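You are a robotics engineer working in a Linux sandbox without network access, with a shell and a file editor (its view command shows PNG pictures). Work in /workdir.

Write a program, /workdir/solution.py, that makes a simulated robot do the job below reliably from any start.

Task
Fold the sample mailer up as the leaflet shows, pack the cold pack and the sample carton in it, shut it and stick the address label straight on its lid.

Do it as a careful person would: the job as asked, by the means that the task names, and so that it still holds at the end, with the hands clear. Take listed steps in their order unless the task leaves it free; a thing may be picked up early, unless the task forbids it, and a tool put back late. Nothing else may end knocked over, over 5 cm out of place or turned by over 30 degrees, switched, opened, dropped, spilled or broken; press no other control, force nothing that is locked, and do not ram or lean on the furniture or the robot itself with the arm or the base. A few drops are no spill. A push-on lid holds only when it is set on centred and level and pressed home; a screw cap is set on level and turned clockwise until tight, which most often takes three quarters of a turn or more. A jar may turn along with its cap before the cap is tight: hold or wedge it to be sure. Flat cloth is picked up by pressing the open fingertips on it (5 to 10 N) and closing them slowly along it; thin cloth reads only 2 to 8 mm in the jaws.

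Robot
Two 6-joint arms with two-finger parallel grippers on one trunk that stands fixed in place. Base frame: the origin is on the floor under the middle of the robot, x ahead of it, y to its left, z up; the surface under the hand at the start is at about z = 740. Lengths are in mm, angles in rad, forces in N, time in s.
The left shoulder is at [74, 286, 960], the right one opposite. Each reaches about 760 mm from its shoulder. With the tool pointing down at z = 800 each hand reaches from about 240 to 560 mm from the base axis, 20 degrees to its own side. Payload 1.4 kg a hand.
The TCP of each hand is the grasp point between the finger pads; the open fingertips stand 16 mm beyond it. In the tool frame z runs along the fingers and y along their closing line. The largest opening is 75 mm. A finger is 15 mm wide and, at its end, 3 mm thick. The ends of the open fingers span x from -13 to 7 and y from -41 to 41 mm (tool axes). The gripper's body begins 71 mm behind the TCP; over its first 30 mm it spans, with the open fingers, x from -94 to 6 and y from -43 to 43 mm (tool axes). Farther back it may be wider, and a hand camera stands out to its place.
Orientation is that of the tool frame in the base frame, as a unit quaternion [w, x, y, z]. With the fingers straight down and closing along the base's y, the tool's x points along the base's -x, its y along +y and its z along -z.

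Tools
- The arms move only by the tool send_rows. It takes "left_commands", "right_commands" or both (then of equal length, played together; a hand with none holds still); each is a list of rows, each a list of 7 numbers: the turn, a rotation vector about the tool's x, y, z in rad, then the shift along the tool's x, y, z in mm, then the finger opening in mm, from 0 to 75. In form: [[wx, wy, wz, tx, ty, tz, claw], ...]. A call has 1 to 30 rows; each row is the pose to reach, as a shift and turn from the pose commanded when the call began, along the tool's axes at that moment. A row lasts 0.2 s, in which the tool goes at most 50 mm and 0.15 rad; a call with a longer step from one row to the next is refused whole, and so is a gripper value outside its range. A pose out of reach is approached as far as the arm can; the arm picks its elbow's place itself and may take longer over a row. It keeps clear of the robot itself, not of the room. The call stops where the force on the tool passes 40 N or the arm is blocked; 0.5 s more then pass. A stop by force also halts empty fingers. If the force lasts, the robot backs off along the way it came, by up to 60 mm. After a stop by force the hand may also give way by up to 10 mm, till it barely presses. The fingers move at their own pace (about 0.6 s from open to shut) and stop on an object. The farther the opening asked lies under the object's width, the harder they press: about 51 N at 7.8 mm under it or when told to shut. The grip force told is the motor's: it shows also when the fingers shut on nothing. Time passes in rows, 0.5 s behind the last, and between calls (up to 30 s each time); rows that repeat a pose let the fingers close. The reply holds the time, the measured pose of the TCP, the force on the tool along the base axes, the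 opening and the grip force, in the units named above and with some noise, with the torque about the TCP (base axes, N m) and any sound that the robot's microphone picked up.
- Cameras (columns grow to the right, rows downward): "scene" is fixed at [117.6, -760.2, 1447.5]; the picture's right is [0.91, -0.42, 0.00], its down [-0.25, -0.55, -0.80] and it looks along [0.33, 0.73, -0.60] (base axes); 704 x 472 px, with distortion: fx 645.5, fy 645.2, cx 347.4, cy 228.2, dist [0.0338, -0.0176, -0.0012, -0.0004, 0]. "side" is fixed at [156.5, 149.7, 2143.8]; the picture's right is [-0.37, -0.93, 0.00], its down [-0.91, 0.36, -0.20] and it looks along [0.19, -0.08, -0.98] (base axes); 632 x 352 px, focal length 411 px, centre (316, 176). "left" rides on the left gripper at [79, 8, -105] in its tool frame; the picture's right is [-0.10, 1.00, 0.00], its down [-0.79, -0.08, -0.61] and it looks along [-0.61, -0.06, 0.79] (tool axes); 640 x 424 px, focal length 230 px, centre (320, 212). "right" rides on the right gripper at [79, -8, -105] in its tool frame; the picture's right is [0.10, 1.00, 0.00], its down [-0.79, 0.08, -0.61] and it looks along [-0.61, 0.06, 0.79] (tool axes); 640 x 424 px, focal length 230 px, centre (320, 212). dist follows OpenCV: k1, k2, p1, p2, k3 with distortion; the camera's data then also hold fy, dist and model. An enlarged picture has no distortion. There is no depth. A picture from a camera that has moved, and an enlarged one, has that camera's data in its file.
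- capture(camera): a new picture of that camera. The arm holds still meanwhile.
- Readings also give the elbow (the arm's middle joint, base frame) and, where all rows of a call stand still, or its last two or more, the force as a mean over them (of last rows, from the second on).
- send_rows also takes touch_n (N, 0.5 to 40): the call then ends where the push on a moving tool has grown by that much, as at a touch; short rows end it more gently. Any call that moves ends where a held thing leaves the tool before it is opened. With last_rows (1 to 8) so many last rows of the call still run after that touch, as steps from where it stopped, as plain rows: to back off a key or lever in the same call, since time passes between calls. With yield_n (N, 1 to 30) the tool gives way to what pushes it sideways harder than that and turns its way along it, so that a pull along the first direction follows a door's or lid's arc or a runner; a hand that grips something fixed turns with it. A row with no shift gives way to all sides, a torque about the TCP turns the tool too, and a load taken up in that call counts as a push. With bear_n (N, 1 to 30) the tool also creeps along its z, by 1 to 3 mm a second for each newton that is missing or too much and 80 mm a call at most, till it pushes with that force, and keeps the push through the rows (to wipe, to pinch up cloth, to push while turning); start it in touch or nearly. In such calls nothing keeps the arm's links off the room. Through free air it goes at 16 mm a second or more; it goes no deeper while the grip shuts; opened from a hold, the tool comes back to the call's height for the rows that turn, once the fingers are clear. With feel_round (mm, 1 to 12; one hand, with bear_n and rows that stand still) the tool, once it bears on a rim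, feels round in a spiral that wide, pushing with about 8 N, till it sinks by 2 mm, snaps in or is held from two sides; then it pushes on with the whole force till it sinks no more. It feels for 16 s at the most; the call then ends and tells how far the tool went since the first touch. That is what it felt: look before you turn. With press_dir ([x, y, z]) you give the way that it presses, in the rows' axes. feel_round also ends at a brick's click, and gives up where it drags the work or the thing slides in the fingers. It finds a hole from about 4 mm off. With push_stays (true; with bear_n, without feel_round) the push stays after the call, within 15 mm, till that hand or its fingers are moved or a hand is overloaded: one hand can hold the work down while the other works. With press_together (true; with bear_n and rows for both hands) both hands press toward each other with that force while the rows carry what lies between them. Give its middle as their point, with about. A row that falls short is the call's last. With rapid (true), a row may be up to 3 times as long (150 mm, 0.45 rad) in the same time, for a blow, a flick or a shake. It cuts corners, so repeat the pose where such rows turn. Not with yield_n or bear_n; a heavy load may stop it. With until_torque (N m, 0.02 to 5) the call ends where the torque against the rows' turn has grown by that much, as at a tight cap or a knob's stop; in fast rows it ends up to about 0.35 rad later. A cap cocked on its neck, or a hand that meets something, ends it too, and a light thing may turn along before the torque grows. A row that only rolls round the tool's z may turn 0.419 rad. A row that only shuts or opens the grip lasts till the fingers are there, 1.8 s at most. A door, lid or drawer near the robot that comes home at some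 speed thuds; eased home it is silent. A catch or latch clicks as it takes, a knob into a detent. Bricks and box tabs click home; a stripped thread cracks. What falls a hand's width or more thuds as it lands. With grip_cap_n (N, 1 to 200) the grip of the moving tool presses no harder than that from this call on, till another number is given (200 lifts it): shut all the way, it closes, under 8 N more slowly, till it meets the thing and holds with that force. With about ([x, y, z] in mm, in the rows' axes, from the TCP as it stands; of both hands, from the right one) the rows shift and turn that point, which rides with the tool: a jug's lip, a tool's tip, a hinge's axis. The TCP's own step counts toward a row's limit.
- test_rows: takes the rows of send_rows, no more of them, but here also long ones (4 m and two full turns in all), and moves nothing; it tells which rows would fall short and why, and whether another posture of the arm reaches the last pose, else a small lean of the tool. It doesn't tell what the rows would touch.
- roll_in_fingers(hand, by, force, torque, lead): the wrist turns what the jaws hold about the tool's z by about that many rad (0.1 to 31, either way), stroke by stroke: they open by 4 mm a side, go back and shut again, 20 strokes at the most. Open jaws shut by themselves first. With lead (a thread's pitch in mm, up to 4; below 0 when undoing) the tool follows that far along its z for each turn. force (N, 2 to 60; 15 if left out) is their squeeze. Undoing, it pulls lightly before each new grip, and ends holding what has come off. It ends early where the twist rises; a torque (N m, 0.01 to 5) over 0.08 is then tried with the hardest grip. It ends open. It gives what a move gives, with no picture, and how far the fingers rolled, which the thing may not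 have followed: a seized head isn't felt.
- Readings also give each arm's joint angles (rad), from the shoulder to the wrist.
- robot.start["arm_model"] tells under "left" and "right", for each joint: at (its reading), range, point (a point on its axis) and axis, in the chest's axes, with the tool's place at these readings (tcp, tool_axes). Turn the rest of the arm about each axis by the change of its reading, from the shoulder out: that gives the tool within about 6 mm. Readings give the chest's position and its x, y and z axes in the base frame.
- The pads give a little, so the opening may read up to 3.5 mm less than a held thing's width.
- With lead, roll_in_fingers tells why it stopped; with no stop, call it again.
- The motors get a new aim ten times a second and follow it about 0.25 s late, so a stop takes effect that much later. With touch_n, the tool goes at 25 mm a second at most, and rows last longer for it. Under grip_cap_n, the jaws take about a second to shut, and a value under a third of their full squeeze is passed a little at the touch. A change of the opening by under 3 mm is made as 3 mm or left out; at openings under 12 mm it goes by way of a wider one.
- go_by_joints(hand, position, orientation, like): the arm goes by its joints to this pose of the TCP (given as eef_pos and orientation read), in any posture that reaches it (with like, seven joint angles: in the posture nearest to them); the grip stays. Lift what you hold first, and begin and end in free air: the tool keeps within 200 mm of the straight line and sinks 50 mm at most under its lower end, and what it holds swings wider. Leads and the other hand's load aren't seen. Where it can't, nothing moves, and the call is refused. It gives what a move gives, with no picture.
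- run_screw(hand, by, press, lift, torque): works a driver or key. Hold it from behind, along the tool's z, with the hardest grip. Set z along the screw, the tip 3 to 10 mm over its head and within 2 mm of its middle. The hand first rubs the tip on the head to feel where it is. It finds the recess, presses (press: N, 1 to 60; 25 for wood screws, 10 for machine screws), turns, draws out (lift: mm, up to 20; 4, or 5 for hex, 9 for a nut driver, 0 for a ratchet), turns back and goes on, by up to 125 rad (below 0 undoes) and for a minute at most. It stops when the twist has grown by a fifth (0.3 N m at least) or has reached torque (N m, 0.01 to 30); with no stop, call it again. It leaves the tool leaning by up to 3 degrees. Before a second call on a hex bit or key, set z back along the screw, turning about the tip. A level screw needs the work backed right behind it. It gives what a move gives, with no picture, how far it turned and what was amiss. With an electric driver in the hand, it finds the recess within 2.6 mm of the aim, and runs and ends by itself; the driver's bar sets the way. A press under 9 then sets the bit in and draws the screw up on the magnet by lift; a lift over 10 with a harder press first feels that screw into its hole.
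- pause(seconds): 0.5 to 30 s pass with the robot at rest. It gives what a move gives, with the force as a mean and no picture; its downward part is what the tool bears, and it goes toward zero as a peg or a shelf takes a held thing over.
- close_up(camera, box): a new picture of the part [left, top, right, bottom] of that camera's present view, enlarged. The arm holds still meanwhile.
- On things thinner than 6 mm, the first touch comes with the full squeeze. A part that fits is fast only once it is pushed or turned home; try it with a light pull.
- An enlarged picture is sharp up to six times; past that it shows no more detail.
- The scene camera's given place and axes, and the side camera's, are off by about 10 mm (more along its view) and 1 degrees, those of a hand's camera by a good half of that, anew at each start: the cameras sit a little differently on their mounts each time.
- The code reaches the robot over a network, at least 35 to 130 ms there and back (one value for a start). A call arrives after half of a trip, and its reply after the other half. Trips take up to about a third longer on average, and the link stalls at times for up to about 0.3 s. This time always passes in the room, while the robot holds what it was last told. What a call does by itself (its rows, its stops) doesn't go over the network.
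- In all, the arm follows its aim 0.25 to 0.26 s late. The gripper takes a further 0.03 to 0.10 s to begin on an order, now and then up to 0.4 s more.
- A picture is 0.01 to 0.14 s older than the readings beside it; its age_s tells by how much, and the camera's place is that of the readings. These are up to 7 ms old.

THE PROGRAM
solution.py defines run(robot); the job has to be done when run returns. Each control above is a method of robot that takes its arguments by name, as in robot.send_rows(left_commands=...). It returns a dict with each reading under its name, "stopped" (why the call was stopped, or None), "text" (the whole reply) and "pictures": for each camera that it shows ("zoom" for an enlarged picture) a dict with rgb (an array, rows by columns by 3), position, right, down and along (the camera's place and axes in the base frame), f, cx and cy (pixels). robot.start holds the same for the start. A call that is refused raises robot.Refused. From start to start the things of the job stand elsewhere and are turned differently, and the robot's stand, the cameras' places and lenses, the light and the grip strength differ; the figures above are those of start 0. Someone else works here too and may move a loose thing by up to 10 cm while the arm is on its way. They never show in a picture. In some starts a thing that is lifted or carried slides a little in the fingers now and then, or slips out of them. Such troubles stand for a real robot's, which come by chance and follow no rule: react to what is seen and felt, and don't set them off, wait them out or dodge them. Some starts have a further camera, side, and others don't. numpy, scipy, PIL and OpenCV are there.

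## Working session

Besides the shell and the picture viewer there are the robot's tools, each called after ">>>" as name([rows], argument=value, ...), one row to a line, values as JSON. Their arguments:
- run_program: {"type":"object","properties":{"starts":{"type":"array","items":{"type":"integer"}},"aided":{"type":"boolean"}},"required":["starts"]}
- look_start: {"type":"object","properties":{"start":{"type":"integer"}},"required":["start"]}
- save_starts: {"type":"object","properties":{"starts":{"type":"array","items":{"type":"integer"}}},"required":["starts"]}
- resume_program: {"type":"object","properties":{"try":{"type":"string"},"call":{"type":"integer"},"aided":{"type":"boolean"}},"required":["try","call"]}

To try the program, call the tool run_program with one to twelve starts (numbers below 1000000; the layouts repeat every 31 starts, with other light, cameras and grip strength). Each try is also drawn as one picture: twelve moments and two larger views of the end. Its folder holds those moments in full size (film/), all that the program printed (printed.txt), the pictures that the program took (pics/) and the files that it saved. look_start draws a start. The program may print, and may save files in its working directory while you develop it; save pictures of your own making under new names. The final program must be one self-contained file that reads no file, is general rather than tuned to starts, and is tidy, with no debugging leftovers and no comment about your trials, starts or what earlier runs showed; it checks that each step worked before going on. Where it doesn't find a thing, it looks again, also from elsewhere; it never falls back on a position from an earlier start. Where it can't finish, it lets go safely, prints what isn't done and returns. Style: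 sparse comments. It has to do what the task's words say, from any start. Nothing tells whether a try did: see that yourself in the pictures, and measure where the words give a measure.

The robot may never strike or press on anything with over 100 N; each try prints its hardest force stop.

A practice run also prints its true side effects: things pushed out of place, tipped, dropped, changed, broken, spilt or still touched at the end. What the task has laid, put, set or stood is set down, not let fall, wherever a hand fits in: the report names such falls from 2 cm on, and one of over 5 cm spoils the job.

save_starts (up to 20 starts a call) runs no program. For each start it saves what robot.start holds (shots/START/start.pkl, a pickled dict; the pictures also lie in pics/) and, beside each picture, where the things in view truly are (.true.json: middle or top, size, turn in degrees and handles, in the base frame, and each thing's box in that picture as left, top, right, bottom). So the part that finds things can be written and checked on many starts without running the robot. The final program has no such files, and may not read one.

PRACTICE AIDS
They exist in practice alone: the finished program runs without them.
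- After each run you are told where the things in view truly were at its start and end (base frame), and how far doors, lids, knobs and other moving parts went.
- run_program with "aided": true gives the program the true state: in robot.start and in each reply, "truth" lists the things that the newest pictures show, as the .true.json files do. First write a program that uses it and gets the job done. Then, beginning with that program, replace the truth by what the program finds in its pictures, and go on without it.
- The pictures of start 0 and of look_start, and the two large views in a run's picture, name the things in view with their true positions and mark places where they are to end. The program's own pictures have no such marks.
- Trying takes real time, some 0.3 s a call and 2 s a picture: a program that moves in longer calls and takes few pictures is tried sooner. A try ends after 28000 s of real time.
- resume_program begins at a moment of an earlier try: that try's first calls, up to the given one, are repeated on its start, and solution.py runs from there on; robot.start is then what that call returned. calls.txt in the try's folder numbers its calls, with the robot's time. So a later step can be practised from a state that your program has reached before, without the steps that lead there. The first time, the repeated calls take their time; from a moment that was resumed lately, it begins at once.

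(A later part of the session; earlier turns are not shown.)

```bash
cd /workdir && ls && wc -l src/*.py && cat src/a_geom.py src/b_arm.py
```

```text
dev
pics
runs
shots
solution.py
src
src_old
start0
tmp
   209 src/a_geom.py
   200 src/b_arm.py
   269 src/c_vis.py
   109 src/d_cal.py
    72 src/e_box.py
   161 src/e_fit.py
   140 src/f_room.py
    72 src/f_way.py
   244 src/g_bench.py
   245 src/h_setup.py
   345 src/i_fold.py
    86 src/j_pack.py
   107 src/k_shut.py
   119 src/l_label.py
    39 src/m_run.py
  2417 total
"""Folds the sample mailer, packs it, shuts it and sticks the address label on its lid."""
import contextlib
import functools

import cv2
import numpy as np
from scipy.sparse.csgraph import dijkstra
from scipy.spatial.transform import Rotation

HANDS = ("left", "right")
SIDE = {"left": 1, "right": -1}
TABLE = 740.0
CARD = 2.7
UP = np.array([0.0, 0.0, 1.0])


class Trouble(Exception):
    """A step that could not be done."""


class Miss(Trouble):
    """A try that went wrong and has left the hand free for another."""


# ---------------------------------------------------------------- geometry

def vec(*v):
    return np.array(v, float)


def unit(v):
    return np.asarray(v, float) / np.linalg.norm(v)


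def rot(v):
    return cv2.Rodrigues(np.asarray(v, float))[0]


def rotvec(R):
    return Rotation.from_matrix(R).as_rotvec()


def rx(deg):
    return rot([np.radians(deg), 0, 0])


def ry(deg):
    return rot([0, np.radians(deg), 0])


def rz(deg):
    return rot([0, 0, np.radians(deg)])


def pose(R=np.eye(3), p=(0, 0, 0)):
    T = np.eye(4)
    T[:3, :3], T[:3, 3] = R, p
    return T


def shift(*p):
    return pose(p=p)


def twist(v):
    return pose(rot(v[:3]), v[3:6])


def inv(T):
    return pose(T[:3, :3].T, -T[:3, :3].T @ T[:3, 3])


def tf(T, X):
    return np.asarray(X, float) @ T[:3, :3].T + T[:3, 3]


def flat(x, y, yaw, z=TABLE):
    return pose(rz(yaw), (x, y, z))


def about(point, R):
    return shift(*point) @ pose(R) @ shift(*-vec(*point))


def raised(T, height):
    return shift(0, 0, height) @ T


def backed(T, distance):
    return T @ shift(0, 0, -distance)


def yaw_of(T):
    return np.degrees(np.arctan2(T[1, 0], T[0, 0]))


def wrap(deg, period=360):
    return (deg + period / 2) % period - period / 2


def between(A, B, s):
    return pose(A[:3, :3] @ rot(s * rotvec(A[:3, :3].T @ B[:3, :3])), A[:3, 3] + s * (B[:3, 3] - A[:3, 3]))


def apart(A, B):
    return np.linalg.norm(B[:3, 3] - A[:3, 3]), np.linalg.norm(rotvec(A[:3, :3].T @ B[:3, :3]))


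def best(options):
    """The option with the highest score, which comes first in it."""
    return max(options, key=lambda option: option[0])


def line(A, B, step, turn=0.11):
    d, a = apart(A, B)
    n = max(1, int(np.ceil(max(d / step, a / turn))))
    return [between(A, B, (i + 1) / n) for i in range(n)]


# ---------------------------------------------------------------- arm kinematics
# Poses are those of the tip frame: tool axes, origin between the ends of the fingers.

LOW = vec(-2.583, -1.536, 0.035, -1.536, 0.035, -2.059)
HIGH = vec(3.019, 2.059, 3.054, 1.536, 3.107, 2.059)
Q0 = vec(0, 0, np.pi / 2, np.pi / 2, np.pi / 2, 0)
JOINTS = np.array([[0, 0, 0], [20, 0, 0], [20, 0, 264], [265, 0, 324], [265, 0, 250], [265, 0, 214.7]], float)
MASSES = ((1, 1.47, (20, 0, 132)), (2, 0.98, (140, 0, 318)), (3, 0.47, (295, 0, 272)),
          (4, 0.40, (265, 0, 245)), (5, 0.65, (265, 0, 170)))
DOWN = np.diag([-1.0, 1.0, -1.0])
TIP = shift(0, 0, 16)
STIFFNESS = vec(80, 80, 80, 10, 10, 10)


def shoulder(hand):
    return vec(60, 300 * SIDE[hand], 960)


def links(hand, q):
    """The links' displacements from the reference posture, and the joints' points and axes."""
    s = SIDE[hand]
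    axes = np.array([[0, 0, -s], [0, 1, 0], [0, 1, 0], [0, 1, 0], [s, 0, 0], [0, 0, s]], float)
    T, frames, points, dirs = pose(p=shoulder(hand)), [], [], []
    for P, axis, angle in zip(JOINTS, axes, q - Q0):
        points.append(tf(T, P))
        dirs.append(T[:3, :3] @ axis)
        R = rot(axis * angle)
        T = T @ pose(R, P - R @ P)
        frames.append(T)
    return frames, np.array(points), np.array(dirs)


def forward(hand, q):
    return links(hand, q)[0][-1] @ pose(DOWN, (221, 0, 67.7))


def inverse(hand, T):
    s, R = SIDE[hand], T[:3, :3]
    W = T[:3, 3] - 44 * R[:, 0] - 182.3 * R[:, 2] - shoulder(hand)
    azimuth = np.arctan2(W[1], W[0])
    L = rot([0, 0, -azimuth]) @ R @ DOWN
    pitch, lean, roll = np.arctan2(L[0, 2], L[2, 2]), -np.arcsin(np.clip(L[1, 2], -1, 1)), np.arctan2(L[1, 0], L[1, 1])
    r, z = np.hypot(W[0], W[1]) - 20 + 74 * np.sin(pitch), W[2] + 74 * np.cos(pitch)
    upper, lower = 264, np.hypot(245, 60)
    cosine = (r * r + z * z - upper ** 2 - lower ** 2) / (2 * upper * lower)
    if abs(cosine) > 1:
        return None
    bend = np.arccos(cosine)
    q2 = np.arctan2(r, z) - np.arctan2(lower * np.sin(bend), upper + lower * np.cos(bend))
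    q3 = bend - np.arctan2(245, 60)
    return vec(-s * azimuth, q2, q3, pitch - q2 - q3, s * lean, s * roll) + Q0


def margin(hand, T):
    """How far, in rad, the joints stay from their ends (and the elbow from straight) at this pose."""
    q = inverse(hand, T)
    return -1.0 if q is None else min((q - LOW).min(), (HIGH - q).min(), q[2] - 0.45)


def swing(hand, A, B):
    """The poses from A to B with all joints turning evenly."""
    a, b = inverse(hand, A), inverse(hand, B)
    if a is None or b is None:
        raise Trouble(f"the {hand} hand does not reach {B[:3, 3].round()}")
    n = int(max(abs(b - a).max() / 0.11, apart(A, B)[0] / 40)) + 1
    return [forward(hand, a + (b - a) * (i + 1) / n) for i in range(n)]


def gravity(hand, q):
    frames, points, dirs = links(hand, q)
    torque = np.zeros(6)
    for k, mass, centre in MASSES:
        arm = tf(frames[k], centre) - points[:k + 1]
        torque[:k + 1] += 9.81e-3 * mass * (arm[:, 0] * dirs[:k + 1, 1] - arm[:, 1] * dirs[:k + 1, 0])
    return torque


def jacobian(hand, q):
    """Metres of tip travel per rad, one row a joint."""
    frames, points, dirs = links(hand, q)
    return np.cross(dirs, tf(frames[-1], (221, 0, 67.7)) - points) / 1000


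def camera_mount(hand):
    s = SIDE[hand]
    z = unit([-0.6103, -0.0593 * s, 0.79])
    x = vec(-0.0973 * s, 0.9953, 0)
    x = unit(x - z * (x @ z))
    return pose(np.stack([x, np.cross(z, x), z], 1) @ rx(0.08), (79.1, 7.6 * s, -121.1))


# ---------------------------------------------------------------- motion

FLEX = np.radians([0, 0.05, 0.1, 0.38, 0.6, 0])
LASH = np.radians([0.175, 0.11, 0.03, 0.095, 0.125, 0.12])


class Arm:
    """One arm: its calibration, and commands that lead the joints by their friction."""

    def __init__(self, hand):
        self.hand = hand
        self.offsets = np.zeros(6)
        self.base = np.eye(4)
        self.mount = camera_mount(hand)
        self.friction = np.ones(6)
        self.bias = vec(0, -4, 2, 0, 0, 0) / 1000
        self.sense = np.zeros(6)
        self.claw, self.astray = 75.0, False
        self.q = self.aim = self.command = self.goal = None
        self.force = np.zeros(3)
        self.gap = 75.0

    def band(self, q):
        return self.friction * vec(7, 3 + 2.2 * abs(gravity(self.hand, q)[1]), 13, 15, 14.5, 15.5) / 1000

    def error(self, q, sense):
        return self.offsets + FLEX * gravity(self.hand, q) - LASH * sense

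    def true(self, q=None):
        q = self.q if q is None else q
        return self.base @ forward(self.hand, q + self.error(q, self.sense))

    def solids(self):
        """Boxes round the fingers, the gripper, its camera and the links."""
        q, half = self.q + self.error(self.q, self.sense), self.gap / 2
        T, frames = self.true(), [self.base @ F for F in links(self.hand, q)[0]]
        fingers = [solid(T, (back, s * (half - 1), -far), (8, s * (half + thick), -near)) for s in (-1, 1)
                   for back, thick, near, far in ((-14, 8, -1, 18), (-28, 14, 18, 42), (-62, 22, 42, 87))]
        return fingers + [
            solid(T, (-94, -52, -125), (6, 52, -80)), solid(T, (-80, -36, -230), (-8, 36, -125)),
            solid(T, (6, -22, -138), (96, 22, -108)), solid(frames[3], (230, -38, 220), (325, 38, 360)),
            solid(frames[2], (-20, -38, 240), (290, 38, 360)), solid(frames[1], (-25, -45, -40), (65, 45, 290))]

    def solve(self, T):
        q = inverse(self.hand, inv(self.base) @ T)
        if q is None:
            raise Trouble(f"the {self.hand} hand does not reach {T[:3, 3].round()}")
        return q - self.error(q, 0)

    def lead(self, T, force):
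        """The joint command that brings the tip to T and makes it push with the force."""
        q = self.solve(T)
        step = q + LASH * self.sense - self.aim
        self.sense = np.where(step * self.sense < -0.0015, -self.sense, np.where(self.sense == 0, np.sign(step), self.sense))
        q = q + LASH * self.sense
        self.aim = np.where((q - self.aim) * self.sense > 0, q, self.aim)
        self.goal, self.force = T, force
        push = jacobian(self.hand, q) @ force / STIFFNESS
        return np.clip(q + self.band(q) * self.sense + self.bias + push, LOW + 0.005, HIGH - 0.005)

    def learn(self, travel):
        """Refines the friction of the joints that have just run freely."""
        lag = self.command - self.q
        wrong = lag - self.band(self.q) * self.sense - self.bias
        ran = (travel * self.sense > 0.02) & (abs(wrong) < 0.02)
        self.friction += np.where(ran, 0.15 * wrong * self.sense * self.friction / self.band(self.q), 0)
        self.bias += np.where(ran, 0.15 * wrong, 0)


class Rig:
    """Both arms and the cameras."""

    def __init__(self, robot):
        self.robot = robot
        self.arms = {hand: Arm(hand) for hand in HANDS}
        self.mounts = {name: np.eye(4) for name in robot.start["pictures"] if name not in HANDS}
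        self.gains = {name: grey_gains(picture["rgb"]) for name, picture in robot.start["pictures"].items()}
        self.heard = ""
        self.take(robot.start)
        for hand, arm in self.arms.items():
            arm.aim = arm.command = arm.q
            arm.goal = arm.true()
        self.lenses = {name: View(picture, name, self) for name, picture in robot.start["pictures"].items()}

    def take(self, reply):
        self.reply = reply
        self.heard += "".join(row for row in reply["text"].splitlines() if row.startswith("heard"))
        for hand, arm in self.arms.items():
            arm.q = np.delete(reply[hand + "_joint angles"], 2)
            arm.gap = reply[hand + "_finger_gap"]

    def tip(self, hand):
        return self.arms[hand].true()

    def shortfall(self, hand):
        """The force that would still be needed to bring the tip to its goal."""
        arm = self.arms[hand]
        J = jacobian(hand, arm.q)
        give = 1000 * J.T @ (J / STIFFNESS[:, None])
        return np.linalg.solve(give + 1.5 * np.eye(3), (arm.goal - arm.true())[:3, 3])

    def jump(self, hand, T):
        """Goes by the joints; this also tells the commanded pose anew."""
        arm = self.arms[hand]
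        q = arm.solve(T)
        tcp = forward(hand, q) @ inv(TIP)
        self.take(self.robot.go_by_joints(
            hand=hand, position=tcp[:3, 3].tolist(), like=np.insert(q, 2, 0).tolist(),
            orientation=np.roll(Rotation.from_matrix(tcp[:3, :3]).as_quat(), 1).tolist()))
        arm.command, arm.aim, arm.goal, arm.force = q, arm.q, T, np.zeros(3)
        arm.sense, arm.astray = np.sign(q - arm.q), False

    def send(self, commands, **options):
        """Plays joint commands, each with an opening, as rows of both hands together."""
        count = max(len(c) for c in commands.values())
        last = {hand: (self.arms[hand].command, self.arms[hand].claw) for hand in commands}
        steps = []
        for i in range(count):
            now = {hand: c[min(i, len(c) - 1)] for hand, c in commands.items()}
            spans = [apart(forward(h, last[h][0]) @ inv(TIP), forward(h, now[h][0]) @ inv(TIP)) for h in now]
            n = int(max(max(d / 46, a / 0.138) for d, a in spans)) + 1
            for k in range(1, n + 1):
                steps.append({h: (last[h][0] + (now[h][0] - last[h][0]) * k / n, now[h][1]) for h in now})
            last = now
        for i in range(0, len(steps), 30):
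            chunk, rows = steps[i:i + 30], {}
            for hand in commands:
                origin = TIP @ inv(forward(hand, self.arms[hand].command))
                moves = [(origin @ forward(hand, s[hand][0]) @ inv(TIP), s[hand][1]) for s in chunk]
                rows[hand + "_commands"] = [[*rotvec(D[:3, :3]).tolist(), *D[:3, 3].tolist(), float(c)] for D, c in moves]
            self.take(self.robot.send_rows(**rows, **options))
            for hand in commands:
                self.arms[hand].command, self.arms[hand].claw = chunk[-1][hand]
            halted = [hand for hand in commands if self.reply["stopped"] or f"{hand} hand out of reach" in self.reply["text"]]
            for arm in map(self.arms.get, halted):
                lag = 0 if self.reply["stopped"] else arm.band(arm.q) * arm.sense + arm.bias
                arm.command, arm.aim, arm.goal, arm.astray = arm.q + lag, arm.q, arm.true(), True
            if halted:
                return False
        return True

    def follow(self, hand, legs, free=False, brace=None, **options):
        """Moves the hand through legs made by to(); the hand named as brace pushes back."""
        arm, rows, pushes = self.arms[hand], [], []
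        arm.aim, claw = arm.q if free else arm.aim, arm.claw
        for T, step, force, opening, hold in legs:
            T = arm.goal if T is None else T
            claw, begin = claw if opening is None else opening, arm.force
            poses = line(arm.goal, T, step, min(0.11, 0.02 + 0.006 * step)) if step else swing(hand, arm.goal, T)
            poses = poses if len(poses) > 1 or np.linalg.norm(force - begin) < 4 else poses * 2
            for i, P in enumerate(poses):
                rows.append((arm.lead(P, begin + (force - begin) * (i + 1) / len(poses)), claw))
                pushes.append(arm.force)
            rows += rows[-1:] * hold
            pushes += pushes[-1:] * hold
        commands = {hand: rows}
        if brace:
            holder = self.arms[brace]
            commands[brace] = [(holder.lead(holder.goal, vec(*(-0.55 * push[:2]), holder.force[2])), holder.claw) for push in pushes]
        done = self.send(commands, **options)
        if done and free:
            arm.learn(rows[-1][0] - rows[max(0, len(rows) - 4)][0])
        return done

    def settle(self, hand, within=1.0):
        """Takes out what is left of the error in free air."""
        arm = self.arms[hand]
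        for _ in range(3):
            if np.linalg.norm(arm.true()[:3, 3] - arm.goal[:3, 3]) < within:
                break
            left = arm.solve(arm.goal) + LASH * arm.sense - arm.q
            turn = (left * arm.sense < 0) & (abs(left) > 0.002)
            arm.sense = np.where(turn, -arm.sense, arm.sense)
            arm.aim = arm.solve(arm.goal) + LASH * arm.sense
            turned = arm.aim + 0.9 * arm.band(arm.q) * arm.sense + arm.bias
            self.send({hand: [(np.where(turn, turned, arm.command + np.clip(left, -0.02, 0.02)), arm.claw)] * 2})

    def look(self, camera):
        return View(self.robot.capture(camera=camera)["pictures"][camera], camera, self)

    def zoom(self, camera, points):
        """An enlarged picture that takes in the points, or None where the camera does not face them."""
        lens = self.lenses[camera]
        place = self.tip(camera) @ self.arms[camera].mount if camera in HANDS else self.mounts[camera] @ lens.told
        X = tf(inv(place), points)
        uv, size = lens.pixels(X), vec(*lens.size)
        if np.mean((X[:, 2] > 20) & lens.inside(uv)) < 0.2:
            return None
        low, high = np.clip(uv.min(0), 0, size), np.clip(uv.max(0), 0, size)
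        half = size * np.clip(((high - low) / size).max(), 0.2, 1) / 2
        middle = np.clip((low + high) / 2, half, size - half)
        box = np.r_[middle - half, middle + half].round().astype(int).tolist()
        return View(self.robot.close_up(camera=camera, box=box)["pictures"]["zoom"], camera, self)


def to(T=None, step=30, force=(0, 0, 0), claw=None, hold=0):
    """A leg of a path: its end, mm a row (0: by the joints), the push at its end, the opening, rows of rest."""
    return T, step, vec(*force), claw, hold
```

```bash
cd /workdir && cat src/c_vis.py src/d_cal.py src/e_box.py
```

```text
# ---------------------------------------------------------------- pictures

def grey_gains(rgb):
    """Factors for a camera's colours that make the table and the robot look grey."""
    pixels = cv2.resize(rgb.astype(np.float32), (80, 50), interpolation=cv2.INTER_AREA).reshape(-1, 3) + 1
    warmth = np.log(pixels[:, 0] / pixels[:, 2])
    grey = np.percentile(warmth, 25)
    for _ in range(5):
        near = abs(warmth - grey) < 0.12
        grey = np.median(warmth[near])
    return np.median(pixels[near, 1:2] / pixels[near], 0)


class View:
    """A picture with its camera, which stands where the calibration puts it."""

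    def __init__(self, picture, name, rig):
        self.name, self.size = name, picture["rgb"].shape[1::-1]
        self.rgb = np.clip(picture["rgb"] * rig.gains[name] + 0.5, 0, 255).astype(np.uint8)
        self.focal = vec(picture["f"], picture.get("fy", picture["f"]))
        self.centre = vec(picture["cx"], picture["cy"]) - 0.5
        self.dist = picture.get("dist")
        U, _, V = np.linalg.svd(np.stack([picture[k] for k in ("right", "down", "along")], 1))
        self.told = pose(U @ V, picture["position"])
        self.robot = [BEAM] + rig.arms["left"].solids() + rig.arms["right"].solids()
        if name in HANDS:
            arm = rig.arms[name]
            self.q = inverse(name, self.told @ inv(camera_mount(name)))
            self.q = arm.q if self.q is None else self.q
            self.sense, self.gap = arm.sense.copy(), arm.gap
            self.pose = arm.true(self.q) @ arm.mount
        else:
            self.pose = rig.mounts[name] @ self.told

    def pixels(self, X):
        """Pixels of points given in the camera's frame."""
        p = X[..., :2] / np.maximum(X[..., 2:], 1e-3)
        if self.dist is not None:
            k1, k2, p1, p2, k3 = self.dist
            x, y = p[..., 0], p[..., 1]
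            r = np.minimum(x * x + y * y, 1.5)
            g = 1 + r * (k1 + r * (k2 + r * k3))
            p = np.stack([x * g + 2 * p1 * x * y + p2 * (r + 2 * x * x), y * g + p1 * (r + 2 * y * y) + 2 * p2 * x * y], -1)
        return p * self.focal + self.centre

    def project(self, X):
        return self.pixels(tf(inv(self.pose), X))

    def inside(self, uv, border=0):
        w, h = self.size
        return (uv[..., 0] > border) & (uv[..., 0] < w - 1 - border) & (uv[..., 1] > border) & (uv[..., 1] < h - 1 - border)

    def open(self):
        """1 where the robot does not stand in the picture."""
        mask = np.ones(self.rgb.shape[:2], np.float32)
        lattice = np.stack(np.meshgrid(*[np.linspace(-1, 1, 6)] * 3), -1).reshape(-1, 3)
        for F, half in self.robot:
            X = tf(inv(F @ self.pose), lattice * half)
            if (X[:, 2] > 8).any() and (abs(tf(F, self.pose[:3, 3])) > half + 8).any():
                corners = np.clip(self.pixels(X[X[:, 2] > 8]), -3e4, 3e4).astype(np.int32)
                cv2.fillConvexPoly(mask, cv2.convexHull(corners), 0)
        return mask

    def mask(self, colour, level=0.52):
        r, g, b = np.moveaxis(cv2.GaussianBlur(self.rgb.astype(np.float32), (0, 0), 0.8), -1, 0)
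        card = (r - b > 0.19 * r) & (r > 30) & (g > b) & (r > g)
        if colour == "white":
            least = np.minimum(r, b)
            return ((least > level * max(170, np.percentile(least, 99.7))) & ~card).astype(np.float32)
        return (card if colour == "card" else (b - r > 0.45 * b) & (b > 50)).astype(np.float32)


def sample(image, uv):
    points = np.clip(uv, -1e4, 1e4).reshape(-1, 2).astype(np.float32)
    grid = np.resize(points, (len(points) // 256 + 1, 256, 2))
    values = cv2.remap(image, grid, None, cv2.INTER_LINEAR)
    return values.reshape(-1, *image.shape[2:])[:len(points)].reshape(uv.shape[:-1] + image.shape[2:])


def rectangle(x0, x1, y0, y1):
    return np.array([(x0, y0), (x0, y1), (x1, y1), (x1, y0)], float)


# The mailer's frame: origin under the middle of its floor, x to the right, y toward the lid.
HALF = [(0, -110.4), (4.2, -111.2), (7.8, -113.5), (10.2, -117.1), (11, -121.3), (86.3, -121.3), (86.3, -119.4),
        (115.1, -117.4), (140.4, -103.5), (140.4, -65.8), (138, -62), (141, -60.3), (152.8, -60.3), (152.8, -56),
        (220.1, -52.8), (220.1, -43), (222, -41), (222, -20), (220.1, -18.5), (220.1, 18.5), (222, 20), (222, 41),
        (220.1, 43), (220.1, 52.8), (152.8, 56), (152.8, 60.3), (141, 60.3), (138, 62), (140.4, 65.8),
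        (140.4, 103.5), (115.1, 117.4), (86.3, 119.4), (86.3, 121.8), (82, 123.5), (86, 125.3), (94, 128.7),
        (104, 135.7), (114.2, 146.2), (123.8, 159.3), (131.8, 172.4), (131.8, 210.2), (78.4, 229.6), (78.3, 235.6),
        (73, 236.3), (73.1, 269), (71.5, 278.3), (66.8, 285.5), (59.3, 290.8), (51, 292.6)]
OUTLINE = np.array(HALF + [(-x, y) for x, y in HALF[:0:-1]])
SLOTS = [rectangle(x, x + 4.8, y, y + 24.7) for x in (79.7, -84.5) for y in (18.5, -43.2)]


def edge_points(polygons, step=4.0, shortest=6.0):
    """Points along the polygons' sides, each with its side's direction."""
    points, directions = [], []
    for polygon in polygons:
        for a, b in zip(polygon, np.roll(polygon, -1, 0)):
            length = np.linalg.norm(b - a)
            if length >= shortest:
                n = max(1, int((length - 3) / step))
                for s in (np.arange(n) + 0.5) / n:
                    points.append(a + (b - a) * (1.5 + s * (length - 3)) / length)
                    directions.append((b - a) / length)
    return np.array(points), np.array(directions)


def table_grid(x0, x1, y0, y1, cell, z):
    x, y = np.meshgrid(np.arange(x0, x1, cell), np.arange(y0, y1, cell))
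    return np.stack([x, y, np.full(x.shape, z)], -1)


def match(seen, grid, outline, yaws, near=None):
    """The score and the pose in which the outline covers most of what is seen on the grid, and its rim least."""
    cell = grid[0, 1, 0] - grid[0, 0, 0]
    half = int(np.linalg.norm(outline, axis=1).max() / cell) + 5
    seen = np.pad(seen.astype(np.float32), half)
    options = []
    for yaw in yaws:
        shape = np.zeros((2 * half + 1,) * 2, np.float32)
        cv2.fillPoly(shape, [np.round(outline @ rz(yaw)[:2, :2].T / cell + half).astype(np.int32)], 1)
        rim = cv2.dilate(shape, np.ones((9, 9), np.uint8)) - shape
        scores = cv2.matchTemplate(seen, shape / shape.sum() - rim / max(shape.sum(), rim.sum()), cv2.TM_CCORR)
        if near is not None:
            scores -= np.linalg.norm(grid[..., :2] - near[:2, 3], axis=-1) > 130
        _, score, _, (i, j) = cv2.minMaxLoc(scores)
        options.append((score, flat(*grid[j, i, :2], yaw)))
    return best(options)


def search_blank(views, near=None):
    """The share of the flat blank that shows by the card's colour, and its rough pose."""
    grid = table_grid(0, 900, -500, 600, 5, TABLE + CARD)
    seen = np.max([sample(v.mask("card"), v.project(grid)) for v in views], 0)
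    return match(seen, grid, OUTLINE, range(0, 360, 3) if near is None else yaw_of(near) + np.arange(-30, 31, 3), near)


def fit_blank(view, M, reaches=(30, 20, 12, 8, 5, 3, 3)):
    """Fits the flat blank's edges: its pose in the camera's frame, the fit's weight matrix, the edges matched."""
    P, D = edge_points([OUTLINE] + SLOTS)
    P, N, D = np.c_[P, np.full(len(P), CARD)], np.c_[D[:, 1], -D[:, 0], 0 * D[:, 0]], np.c_[D, 0 * D[:, 0]]
    rgb = view.rgb.astype(np.float32)
    red, tint = cv2.GaussianBlur(rgb[..., 0], (0, 0), 0.7), cv2.GaussianBlur(rgb[..., 0] - rgb[..., 2], (0, 0), 1)
    CM, rows = inv(view.pose) @ M, np.arange(len(P))
    for reach in reaches:
        u = view.pixels(tf(CM, P))
        n = (view.pixels(tf(CM, P + D)) - u) @ [[0, -1], [1, 0]]
        n *= (np.sign(np.sum(n * (view.pixels(tf(CM, P + N)) - u), 1)) / (np.linalg.norm(n, axis=1) + 1e-9))[:, None]
        s = np.arange(-reach - 3, reach + 3.01, 0.5)
        a, c = (sample(image, u[:, None] + n[:, None] * s[:, None]) for image in (red, tint))
        drop = (a[:, 4:-8] - a[:, 8:-4]) * (c[:, :-12] > 0.15 * a[:, :-12])
        s = s[6:-6]
        k = np.argmax(drop * (1 - 0.3 * abs(s) / reach), 1)
        ok = view.inside(u, 4) & (drop[rows, k] > np.maximum(10, 0.2 * a[rows, k])) & (k > 0) & (k < len(s) - 1)
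        if ok.sum() < 30:
            return CM, None, 0
        k = np.clip(k, 1, len(s) - 2)
        before, peak, after = drop[rows, k - 1], drop[rows, k], drop[rows, k + 1]
        found = u + n * (s[k] + 0.25 * np.clip((before - after) / np.minimum(before - 2 * peak + after, -1e-3), -2, 2))[:, None]
        for _ in range(5):
            def misses(v):
                return np.sum((view.pixels(tf(CM @ twist(v), P[ok])) - found[ok]) * n[ok], 1)
            r = misses(np.zeros(6))
            J = np.stack([(misses(e * 1e-4) - r) / 1e-4 for e in np.eye(6)], 1)
            w = 1 / (1 + (6 * r / reach) ** 2) ** 2
            A = J.T @ (J * w[:, None])
            CM = CM @ twist(-np.linalg.solve(A + np.diag([100] * 3 + [1e-3] * 3) * reach, J.T @ (w * r)))
    return CM, A, int(np.sum(abs(r) < 0.8))


def find_blank(view, near):
    """The flat blank in a hand's picture: its pose in the camera's frame and that fit's weights, else None."""
    fits = [fit_blank(view, search_blank([view], near)[1]), fit_blank(view, near, (12, 8, 5, 3, 3))]
    CM, A, matched = max(fits, key=lambda fit: fit[2])
    return (CM, A) if matched >= 110 else None


def levelled(T):
    middle = tf(T, (0, 40, 0))
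    return flat(*middle[:2], yaw_of(T)) @ shift(0, -40, 0)


def finger_ends(gap):
    return np.array([(5.5, s * (gap / 2 + 1.6), -0.8) for s in (-1, 1)])


def find_finger_ends(view, mount):
    """The pixels of the two open fingers' ends where they stand out against card, else None."""
    found, card = [], view.mask("card")
    for u, v in np.round(view.pixels(tf(inv(mount), finger_ends(view.gap)))).astype(int):
        window = np.s_[v - 24:v + 24, u - 22:u + 22]
        red = cv2.resize(view.rgb[window][..., 0], None, fx=6, fy=6, interpolation=cv2.INTER_CUBIC)
        bright = np.median(red[np.kron(card[window], np.ones((6, 6))) > 0]) if card[window].mean() > 0.55 else 0
        _, labels, stats, _ = cv2.connectedComponentsWithStats((red < (bright + np.percentile(red, 3)) / 2).astype(np.uint8))
        reaching = [k for k in range(1, len(stats)) if stats[k, 1] + stats[k, 3] == len(red) and stats[k, 3] > 40]
        if len(reaching) != 1 or stats[reaching[0], 1] < 18:
            return None
        top = stats[reaching[0], 1]
        if not 6 < np.sum(labels[top + 9] == reaching[0]) < 32:
            return None
        column = np.nonzero(labels[top + 6] == reaching[0])[0].mean()
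        found.append(((column + 0.5) / 6 - 0.5 + u - 22, top / 6 - 0.5 + v - 24))
    return np.array(found)



# Each loose thing: its colour, its length and width, and the height of its middle over the table.
THINGS = {"cold pack": ("blue", 100, 54, 9), "sample carton": ("white", 96, 52, 9.5), "address label": ("white", 90, 44, 76)}


def corners_of(name):
    _, length, width, height = THINGS[name]
    return np.array([(*p, z) for p in rectangle(-length / 2, length / 2, -width / 2, width / 2) for z in (-1, 1)]) * (1, 1, height % 76)


def bounds(points):
    """The smallest rectangle round points: its pose, with x along it, and its sides."""
    middle, sides, angle = cv2.minAreaRect(np.float32(points))
    return flat(*middle, wrap(angle + 90 * (sides[1] > sides[0]), 180), 0), np.sort(sides)[::-1]


def sighting(view, name, near=None):
    """The pose of the patch with the thing's colour and size: in the plane of near, else on its side of the table."""
    colour, _, _, height = THINGS[name]
    plane = shift(0, 0, TABLE + height) if near is None else near
    region = (-90, 90, -70, 70) if near is not None else (150, 820, -620, -20) if height > 50 else (150, 820, -60, 760)
    grid, eye = table_grid(*region, 1, 0), tf(inv(plane), view.pose[:3, 3])
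    pixels, disc = view.project(tf(plane, grid)), cv2.getStructuringElement(cv2.MORPH_ELLIPSE, (13, 13))
    for level in (0.52, 0.7):
        mask = (sample(view.mask(colour, level), pixels) > 0.5).astype(np.uint8)
        mask = cv2.morphologyEx(cv2.morphologyEx(mask, cv2.MORPH_CLOSE, disc), cv2.MORPH_OPEN, disc)
        for contour in cv2.findContours(mask, cv2.RETR_EXTERNAL, cv2.CHAIN_APPROX_SIMPLE)[0]:
            seen, sides = bounds(contour[:, 0] + grid[0, 0, :2])
            T = seen
            for _ in range(3):
                X = tf(T, corners_of(name))
                drawn = tf(inv(seen), eye + (X - eye) * eye[2] / (eye[2] - X[:, 2:]))[:, :2]
                top, whole = [np.array([P.min(0), P.max(0)]) for P in (drawn[1::2], drawn)]
                least, most = np.ptp(top, axis=0), np.ptp(whole, axis=0)
                lit = np.clip((sides - least) / (most - least + 0.1), 0, 1)
                T = T @ shift(*-(top + lit * (whole - top)).mean(0), 0)
            slack = 4 + 1.5 * np.linalg.norm(T[:3, 3] - eye) / view.focal[0]
            if max(*(least * (0.95, 1) - sides), *(sides - most)) < slack and cv2.contourArea(cv2.convexHull(contour)) > 0.8 * sides.prod():
                return plane @ T
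    return None


def find_straight_edge(views, images, region, length, turn):
    """How clearly, and where, the images rise along the base's x over a straight stretch of the table's plane."""
    grid = table_grid(*region, 4, TABLE)
    total, count = 0, 0
    for view, image in zip(views, images):
        near, far = view.project(grid - (7, 0, 0)), view.project(grid + (7, 0, 0))
        shown = view.open() * (1 - cv2.dilate(view.mask("card"), np.ones((3, 3))))
        weight = (sample(shown, near) * sample(shown, far) > 0.99) * (tf(inv(view.pose), grid)[..., 2] > 50)
        total, count = total + weight * np.clip(sample(image, far) - sample(image, near), -1, 1), count + weight
    return match(total / (count + 0.5), grid, rectangle(-4, 4, -length / 2, length / 2), np.arange(-turn, turn + 1, 1.5))


def find_leaflet(views):
    return find_straight_edge(views, [v.mask("white") for v in views], (570, 900, -500, 600), 400, 21)


def find_table_edge(views):
    darkness = [-4 * np.log(cv2.GaussianBlur(v.rgb.mean(-1, dtype=np.float32), (0, 0), 1) + 5) for v in views]
    return find_straight_edge(views, darkness, (130, 350, -450, 550), 900, 6)


# ---------------------------------------------------------------- calibration

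def aimed(point, yaw=0.0, pitch=0.0, lean=0.0):
    """A tip pose: fingers down, leant outward by pitch and leftward by lean, then turned by yaw."""
    return pose(rz(yaw) @ ry(-pitch) @ rx(lean) @ DOWN, point)


def park(hand):
    return aimed((230, 470 * SIDE[hand], 940), 35 * SIDE[hand])


ARM_SPREAD = [0.012] * 3 + [0.025] * 3 + [0.008] * 3 + [4] * 3 + [0.005] * 3 + [4] * 3
CAMERA_SPREAD = [0.015] * 3 + [15] * 3


class Survey:
    """Calibrates the arms and all cameras on the flat blank, wherever it has lain."""

    def __init__(self, rig):
        self.rig, self.places, self.sights = rig, [], []
        self.spread = np.concatenate([ARM_SPREAD] * 2 + [CAMERA_SPREAD] * len(rig.mounts))
        self.unknowns = np.zeros(len(self.spread))

    def moved(self, M):
        self.places.append(vec(M[0, 3], M[1, 3], yaw_of(M)))

    def blank(self):
        return flat(*self.places[-1])

    def add(self, view):
        found = view and find_blank(view, self.blank())
        if found:
            spread = 0.3 * np.linalg.inv(found[1]) + np.diag([0.0012 ** 2] * 3 + [0.4 ** 2] * 3)
            ends = find_finger_ends(view, self.rig.arms[view.name].mount) if view.name in HANDS else None
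            view.rgb = None
            self.sights.append((view, len(self.places) - 1, found[0], np.linalg.cholesky(np.linalg.inv(spread)).T, ends))

    def add_fixed(self):
        for name in self.rig.mounts:
            self.add(self.rig.zoom(name, tf(self.blank(), np.c_[1.25 * OUTLINE - (0, 15), 0 * OUTLINE[:, 0]])))

    def apply(self, x):
        self.unknowns, self.places = x[:len(self.spread)], list(x[len(self.spread):].reshape(-1, 3))
        for (hand, arm), u in zip(self.rig.arms.items(), x[:36].reshape(2, 18)):
            arm.offsets, arm.mount = u[:6], camera_mount(hand) @ twist(u[6:12])
            arm.base = shift(*shoulder(hand)) @ twist(u[12:]) @ shift(*-shoulder(hand))
        for name, u in zip(self.rig.mounts, self.unknowns[36:].reshape(-1, 6)):
            told = self.rig.lenses[name].told
            self.rig.mounts[name] = told @ twist(u) @ inv(told)

    def solve(self):
        """Fits all that is unknown. Where the pictures do not agree, those of the last place are dropped."""
        bent = [FLEX * gravity(v.name, v.q) - LASH * v.sense if v.name in HANDS else None for v, *_ in self.sights]

        def misses(x):
            self.apply(x)
            out = [self.unknowns / self.spread]
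            for (view, place, CM, weight, ends), give in zip(self.sights, bent):
                arm = self.rig.arms.get(view.name)
                if arm:
                    camera = arm.base @ forward(view.name, view.q + arm.offsets + give) @ arm.mount
                else:
                    camera = self.rig.mounts[view.name] @ view.told
                E = inv(camera @ CM) @ flat(*self.places[place])
                out.append(weight @ np.r_[cv2.Rodrigues(E[:3, :3])[0].ravel(), E[:3, 3]])
                if ends is not None:
                    out.append((view.pixels(tf(inv(arm.mount), finger_ends(view.gap))) - ends).ravel() / 0.6)
            return np.concatenate(out)

        x = start = np.concatenate([self.unknowns] + self.places)
        nudges = 1e-3 * np.r_[self.spread, np.ones(3 * len(self.places))]
        for tolerance in (100, 30, 10, 5, 3, 3, 3):
            r = misses(x)
            J = np.stack([(misses(x + nudge) - r) for nudge in np.diag(nudges)], 1)
            w = np.where(np.arange(len(r)) < len(self.spread), 1, 1 / np.sqrt(1 + (r / tolerance) ** 2))
            x = x - nudges * np.linalg.lstsq(J * w[:, None], r * w, rcond=None)[0]
        misfit = np.mean(np.minimum(abs(misses(x)), 10))
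        agreed = misfit < 2 and all(sum(view.name == hand for view, *_ in self.sights) >= 4 for hand in HANDS)
        self.apply(x if agreed else start)
        if not agreed:
            self.sights = [sight for sight in self.sights if sight[1] < len(self.places) - 1]
            self.places.pop()
        for arm in self.rig.arms.values():
            arm.goal = arm.true(arm.aim)
        return agreed

    def tour(self, hand, count, solids):
        """Takes pictures of the blank from postures that differ as much as they can."""
        rig, rng = self.rig, np.random.default_rng(len(self.sights))
        centre = tf(self.blank(), (0, 50, 0))
        poses = []
        for _ in range(1500):
            point = centre + vec(rng.uniform(-170, 70), rng.uniform(-150, 150), rng.uniform(70, 150))
            T = aimed(point, rng.uniform(-90, 90) - 35 * SIDE[hand], rng.uniform(-15, 50), rng.uniform(-35, 35))
            C = T @ camera_mount(hand)
            gaze = unit(C[:3, 2] - 0.25 * C[:3, 1])
            hit = C[:3, 3] + gaze * (TABLE - C[2, 3]) / gaze[2]
            if gaze[2] < -0.65 and np.linalg.norm(hit - centre) < 90 and margin(hand, T) > 0.2:
                if distances(tf(T, hull(60)), solids) > 40:
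                    poses.append(T)
        seen = [view.q for view, *_ in self.sights if view.name == hand] or [rig.arms[hand].q]
        for _ in range(min(count, len(poses))):
            T = max(poses, key=lambda T: min(np.linalg.norm(inverse(hand, T) - q) for q in seen))
            way = plan_way(hand, rig.arms[hand].goal, T, solids, 60)
            rig.follow(hand, [to(P, 0, claw=60) for P in way] + [to(hold=1)], free=True)
            seen.append(rig.arms[hand].q)
            self.add(rig.look(hand))


# ---------------------------------------------------------------- the mailer

def mirrored(points, s):
    return np.array([(s * x, y) for x, y in points], float)


def whole(half):
    return np.array(half + [(-x, y) for x, y in half[::-1]], float)


EAR = [(85, 62), (136, 62), (140.4, 65.8), (140.4, 103.5), (115.1, 117.4), (85, 119.4)]
WING = [(76.7, 123.5), (86, 125.3), (94, 128.7), (104, 135.7), (114.2, 146.2), (123.8, 159.3), (131.8, 172.4),
        (131.8, 210.2), (76.7, 230)]
INNER = [(158.1, -56), (220.1, -52.8), (220.1, 52.8), (158.1, 56)]

# Each panel: its parent, a point of its crease, the way from the crease into it, its outline. All as they lie flat.
PANELS = {
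    "floor": (None, (0, 0), (1, 0), rectangle(-88.2, 88.2, -59, 59)),
    "front": ("floor", (0, -59), (0, -1), whole([(86.3, -59), (86.3, -121.3)] + HALF[4:0:-1])),
    "back": ("floor", (0, 59), (0, 1), rectangle(-86.3, 86.3, 59, 122.2)),
    "lid": ("back", (0, 122.2), (0, 1), rectangle(-78, 78, 122.2, 236.8)),
    "tuck": ("lid", (0, 236.8), (0, 1), whole([(73, 236.8)] + HALF[-5:])),
}
for hand_name, sign in (("left", -1), ("right", 1)):
    PANELS.update({
        hand_name + " front ear": ("front", (85 * sign, 0), (sign, 0), mirrored(EAR, sign) * (1, -1)),
        hand_name + " back ear": ("back", (85 * sign, 0), (sign, 0), mirrored(EAR, sign)),
        hand_name + " outer": ("floor", (88.2 * sign, 0), (sign, 0), mirrored(rectangle(88.2, 151.4, -60.3, 60.3), sign)),
        hand_name + " top": (hand_name + " outer", (151.4 * sign, 0), (sign, 0), mirrored(rectangle(151.4, 158.1, -56, 56), sign)),
        hand_name + " inner": (hand_name + " top", (158.1 * sign, 0), (sign, 0), mirrored(INNER, sign)),
        hand_name + " wing": ("lid", (76.7 * sign, 0), (sign, 0), mirrored(WING, sign)),
    })


def frame(panel, angles):
    """Where a panel's flat coordinates go, in the mailer's frame, with the creases at these angles."""
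    parent, (x, y), (dx, dy), _ = PANELS[panel]
    if parent is None:
        return np.eye(4)
    R, P = rot(np.radians(angles.get(panel, 0)) * vec(dy, -dx, 0)), vec(x, y, CARD / 2)
    return frame(parent, angles) @ pose(R, P - R @ P)


def spot(panel, angles, x, y, z=CARD / 2):
    return tf(frame(panel, angles), (x, y, z))


def tool(point, heading=90.0, tilt=0.0, roll=0.0, lean=0.0):
    """A tip pose in the mailer's frame, for the left hand.

    The fingers tilt so that they point toward heading, and lean to its left. With no roll the jaws close across that
    heading and the camera is underneath; roll turns the hand counterclockwise as seen from above.
    """
    return pose(rz(heading) @ ry(-tilt) @ rx(lean) @ rz(roll) @ DOWN, point)


def for_hand(hand, T):
    """The left hand's pose, or its mirror image for the right hand."""
    return T if hand == "left" else np.diag([-1.0, 1, 1, 1]) @ T @ np.diag([1.0, -1, 1, 1])


@functools.cache
def hull(gap, depth=0):
    """Points on the hand, in the tip frame, from that far behind the tip on."""
    points = [(x, s * (gap / 2 + thick), -d) for d in range(depth, 88, 8) for s in (-1, 1) for thick in (0, 3 + 0.2 * d)
              for x in np.linspace(7, -13 - 0.75 * max(0, d - 25), 2 + d // 25)]
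    points += [(x, y, z) for x in np.linspace(-94, 6, 5) for y in np.linspace(-52, 52, 5) for z in (-87, -117)]
    points += [(35 * np.cos(a) - 44, 35 * np.sin(a), z) for a in np.arange(8) * np.pi / 4 for z in range(-130, -231, -25)]
    points += [(x, 0, -125) for x in (20, 40)] + [(79 + x, y, z - 121) for x in (-16, 16) for y in (-20, 20) for z in (-16, 12)]
    return np.array(points, float)
```

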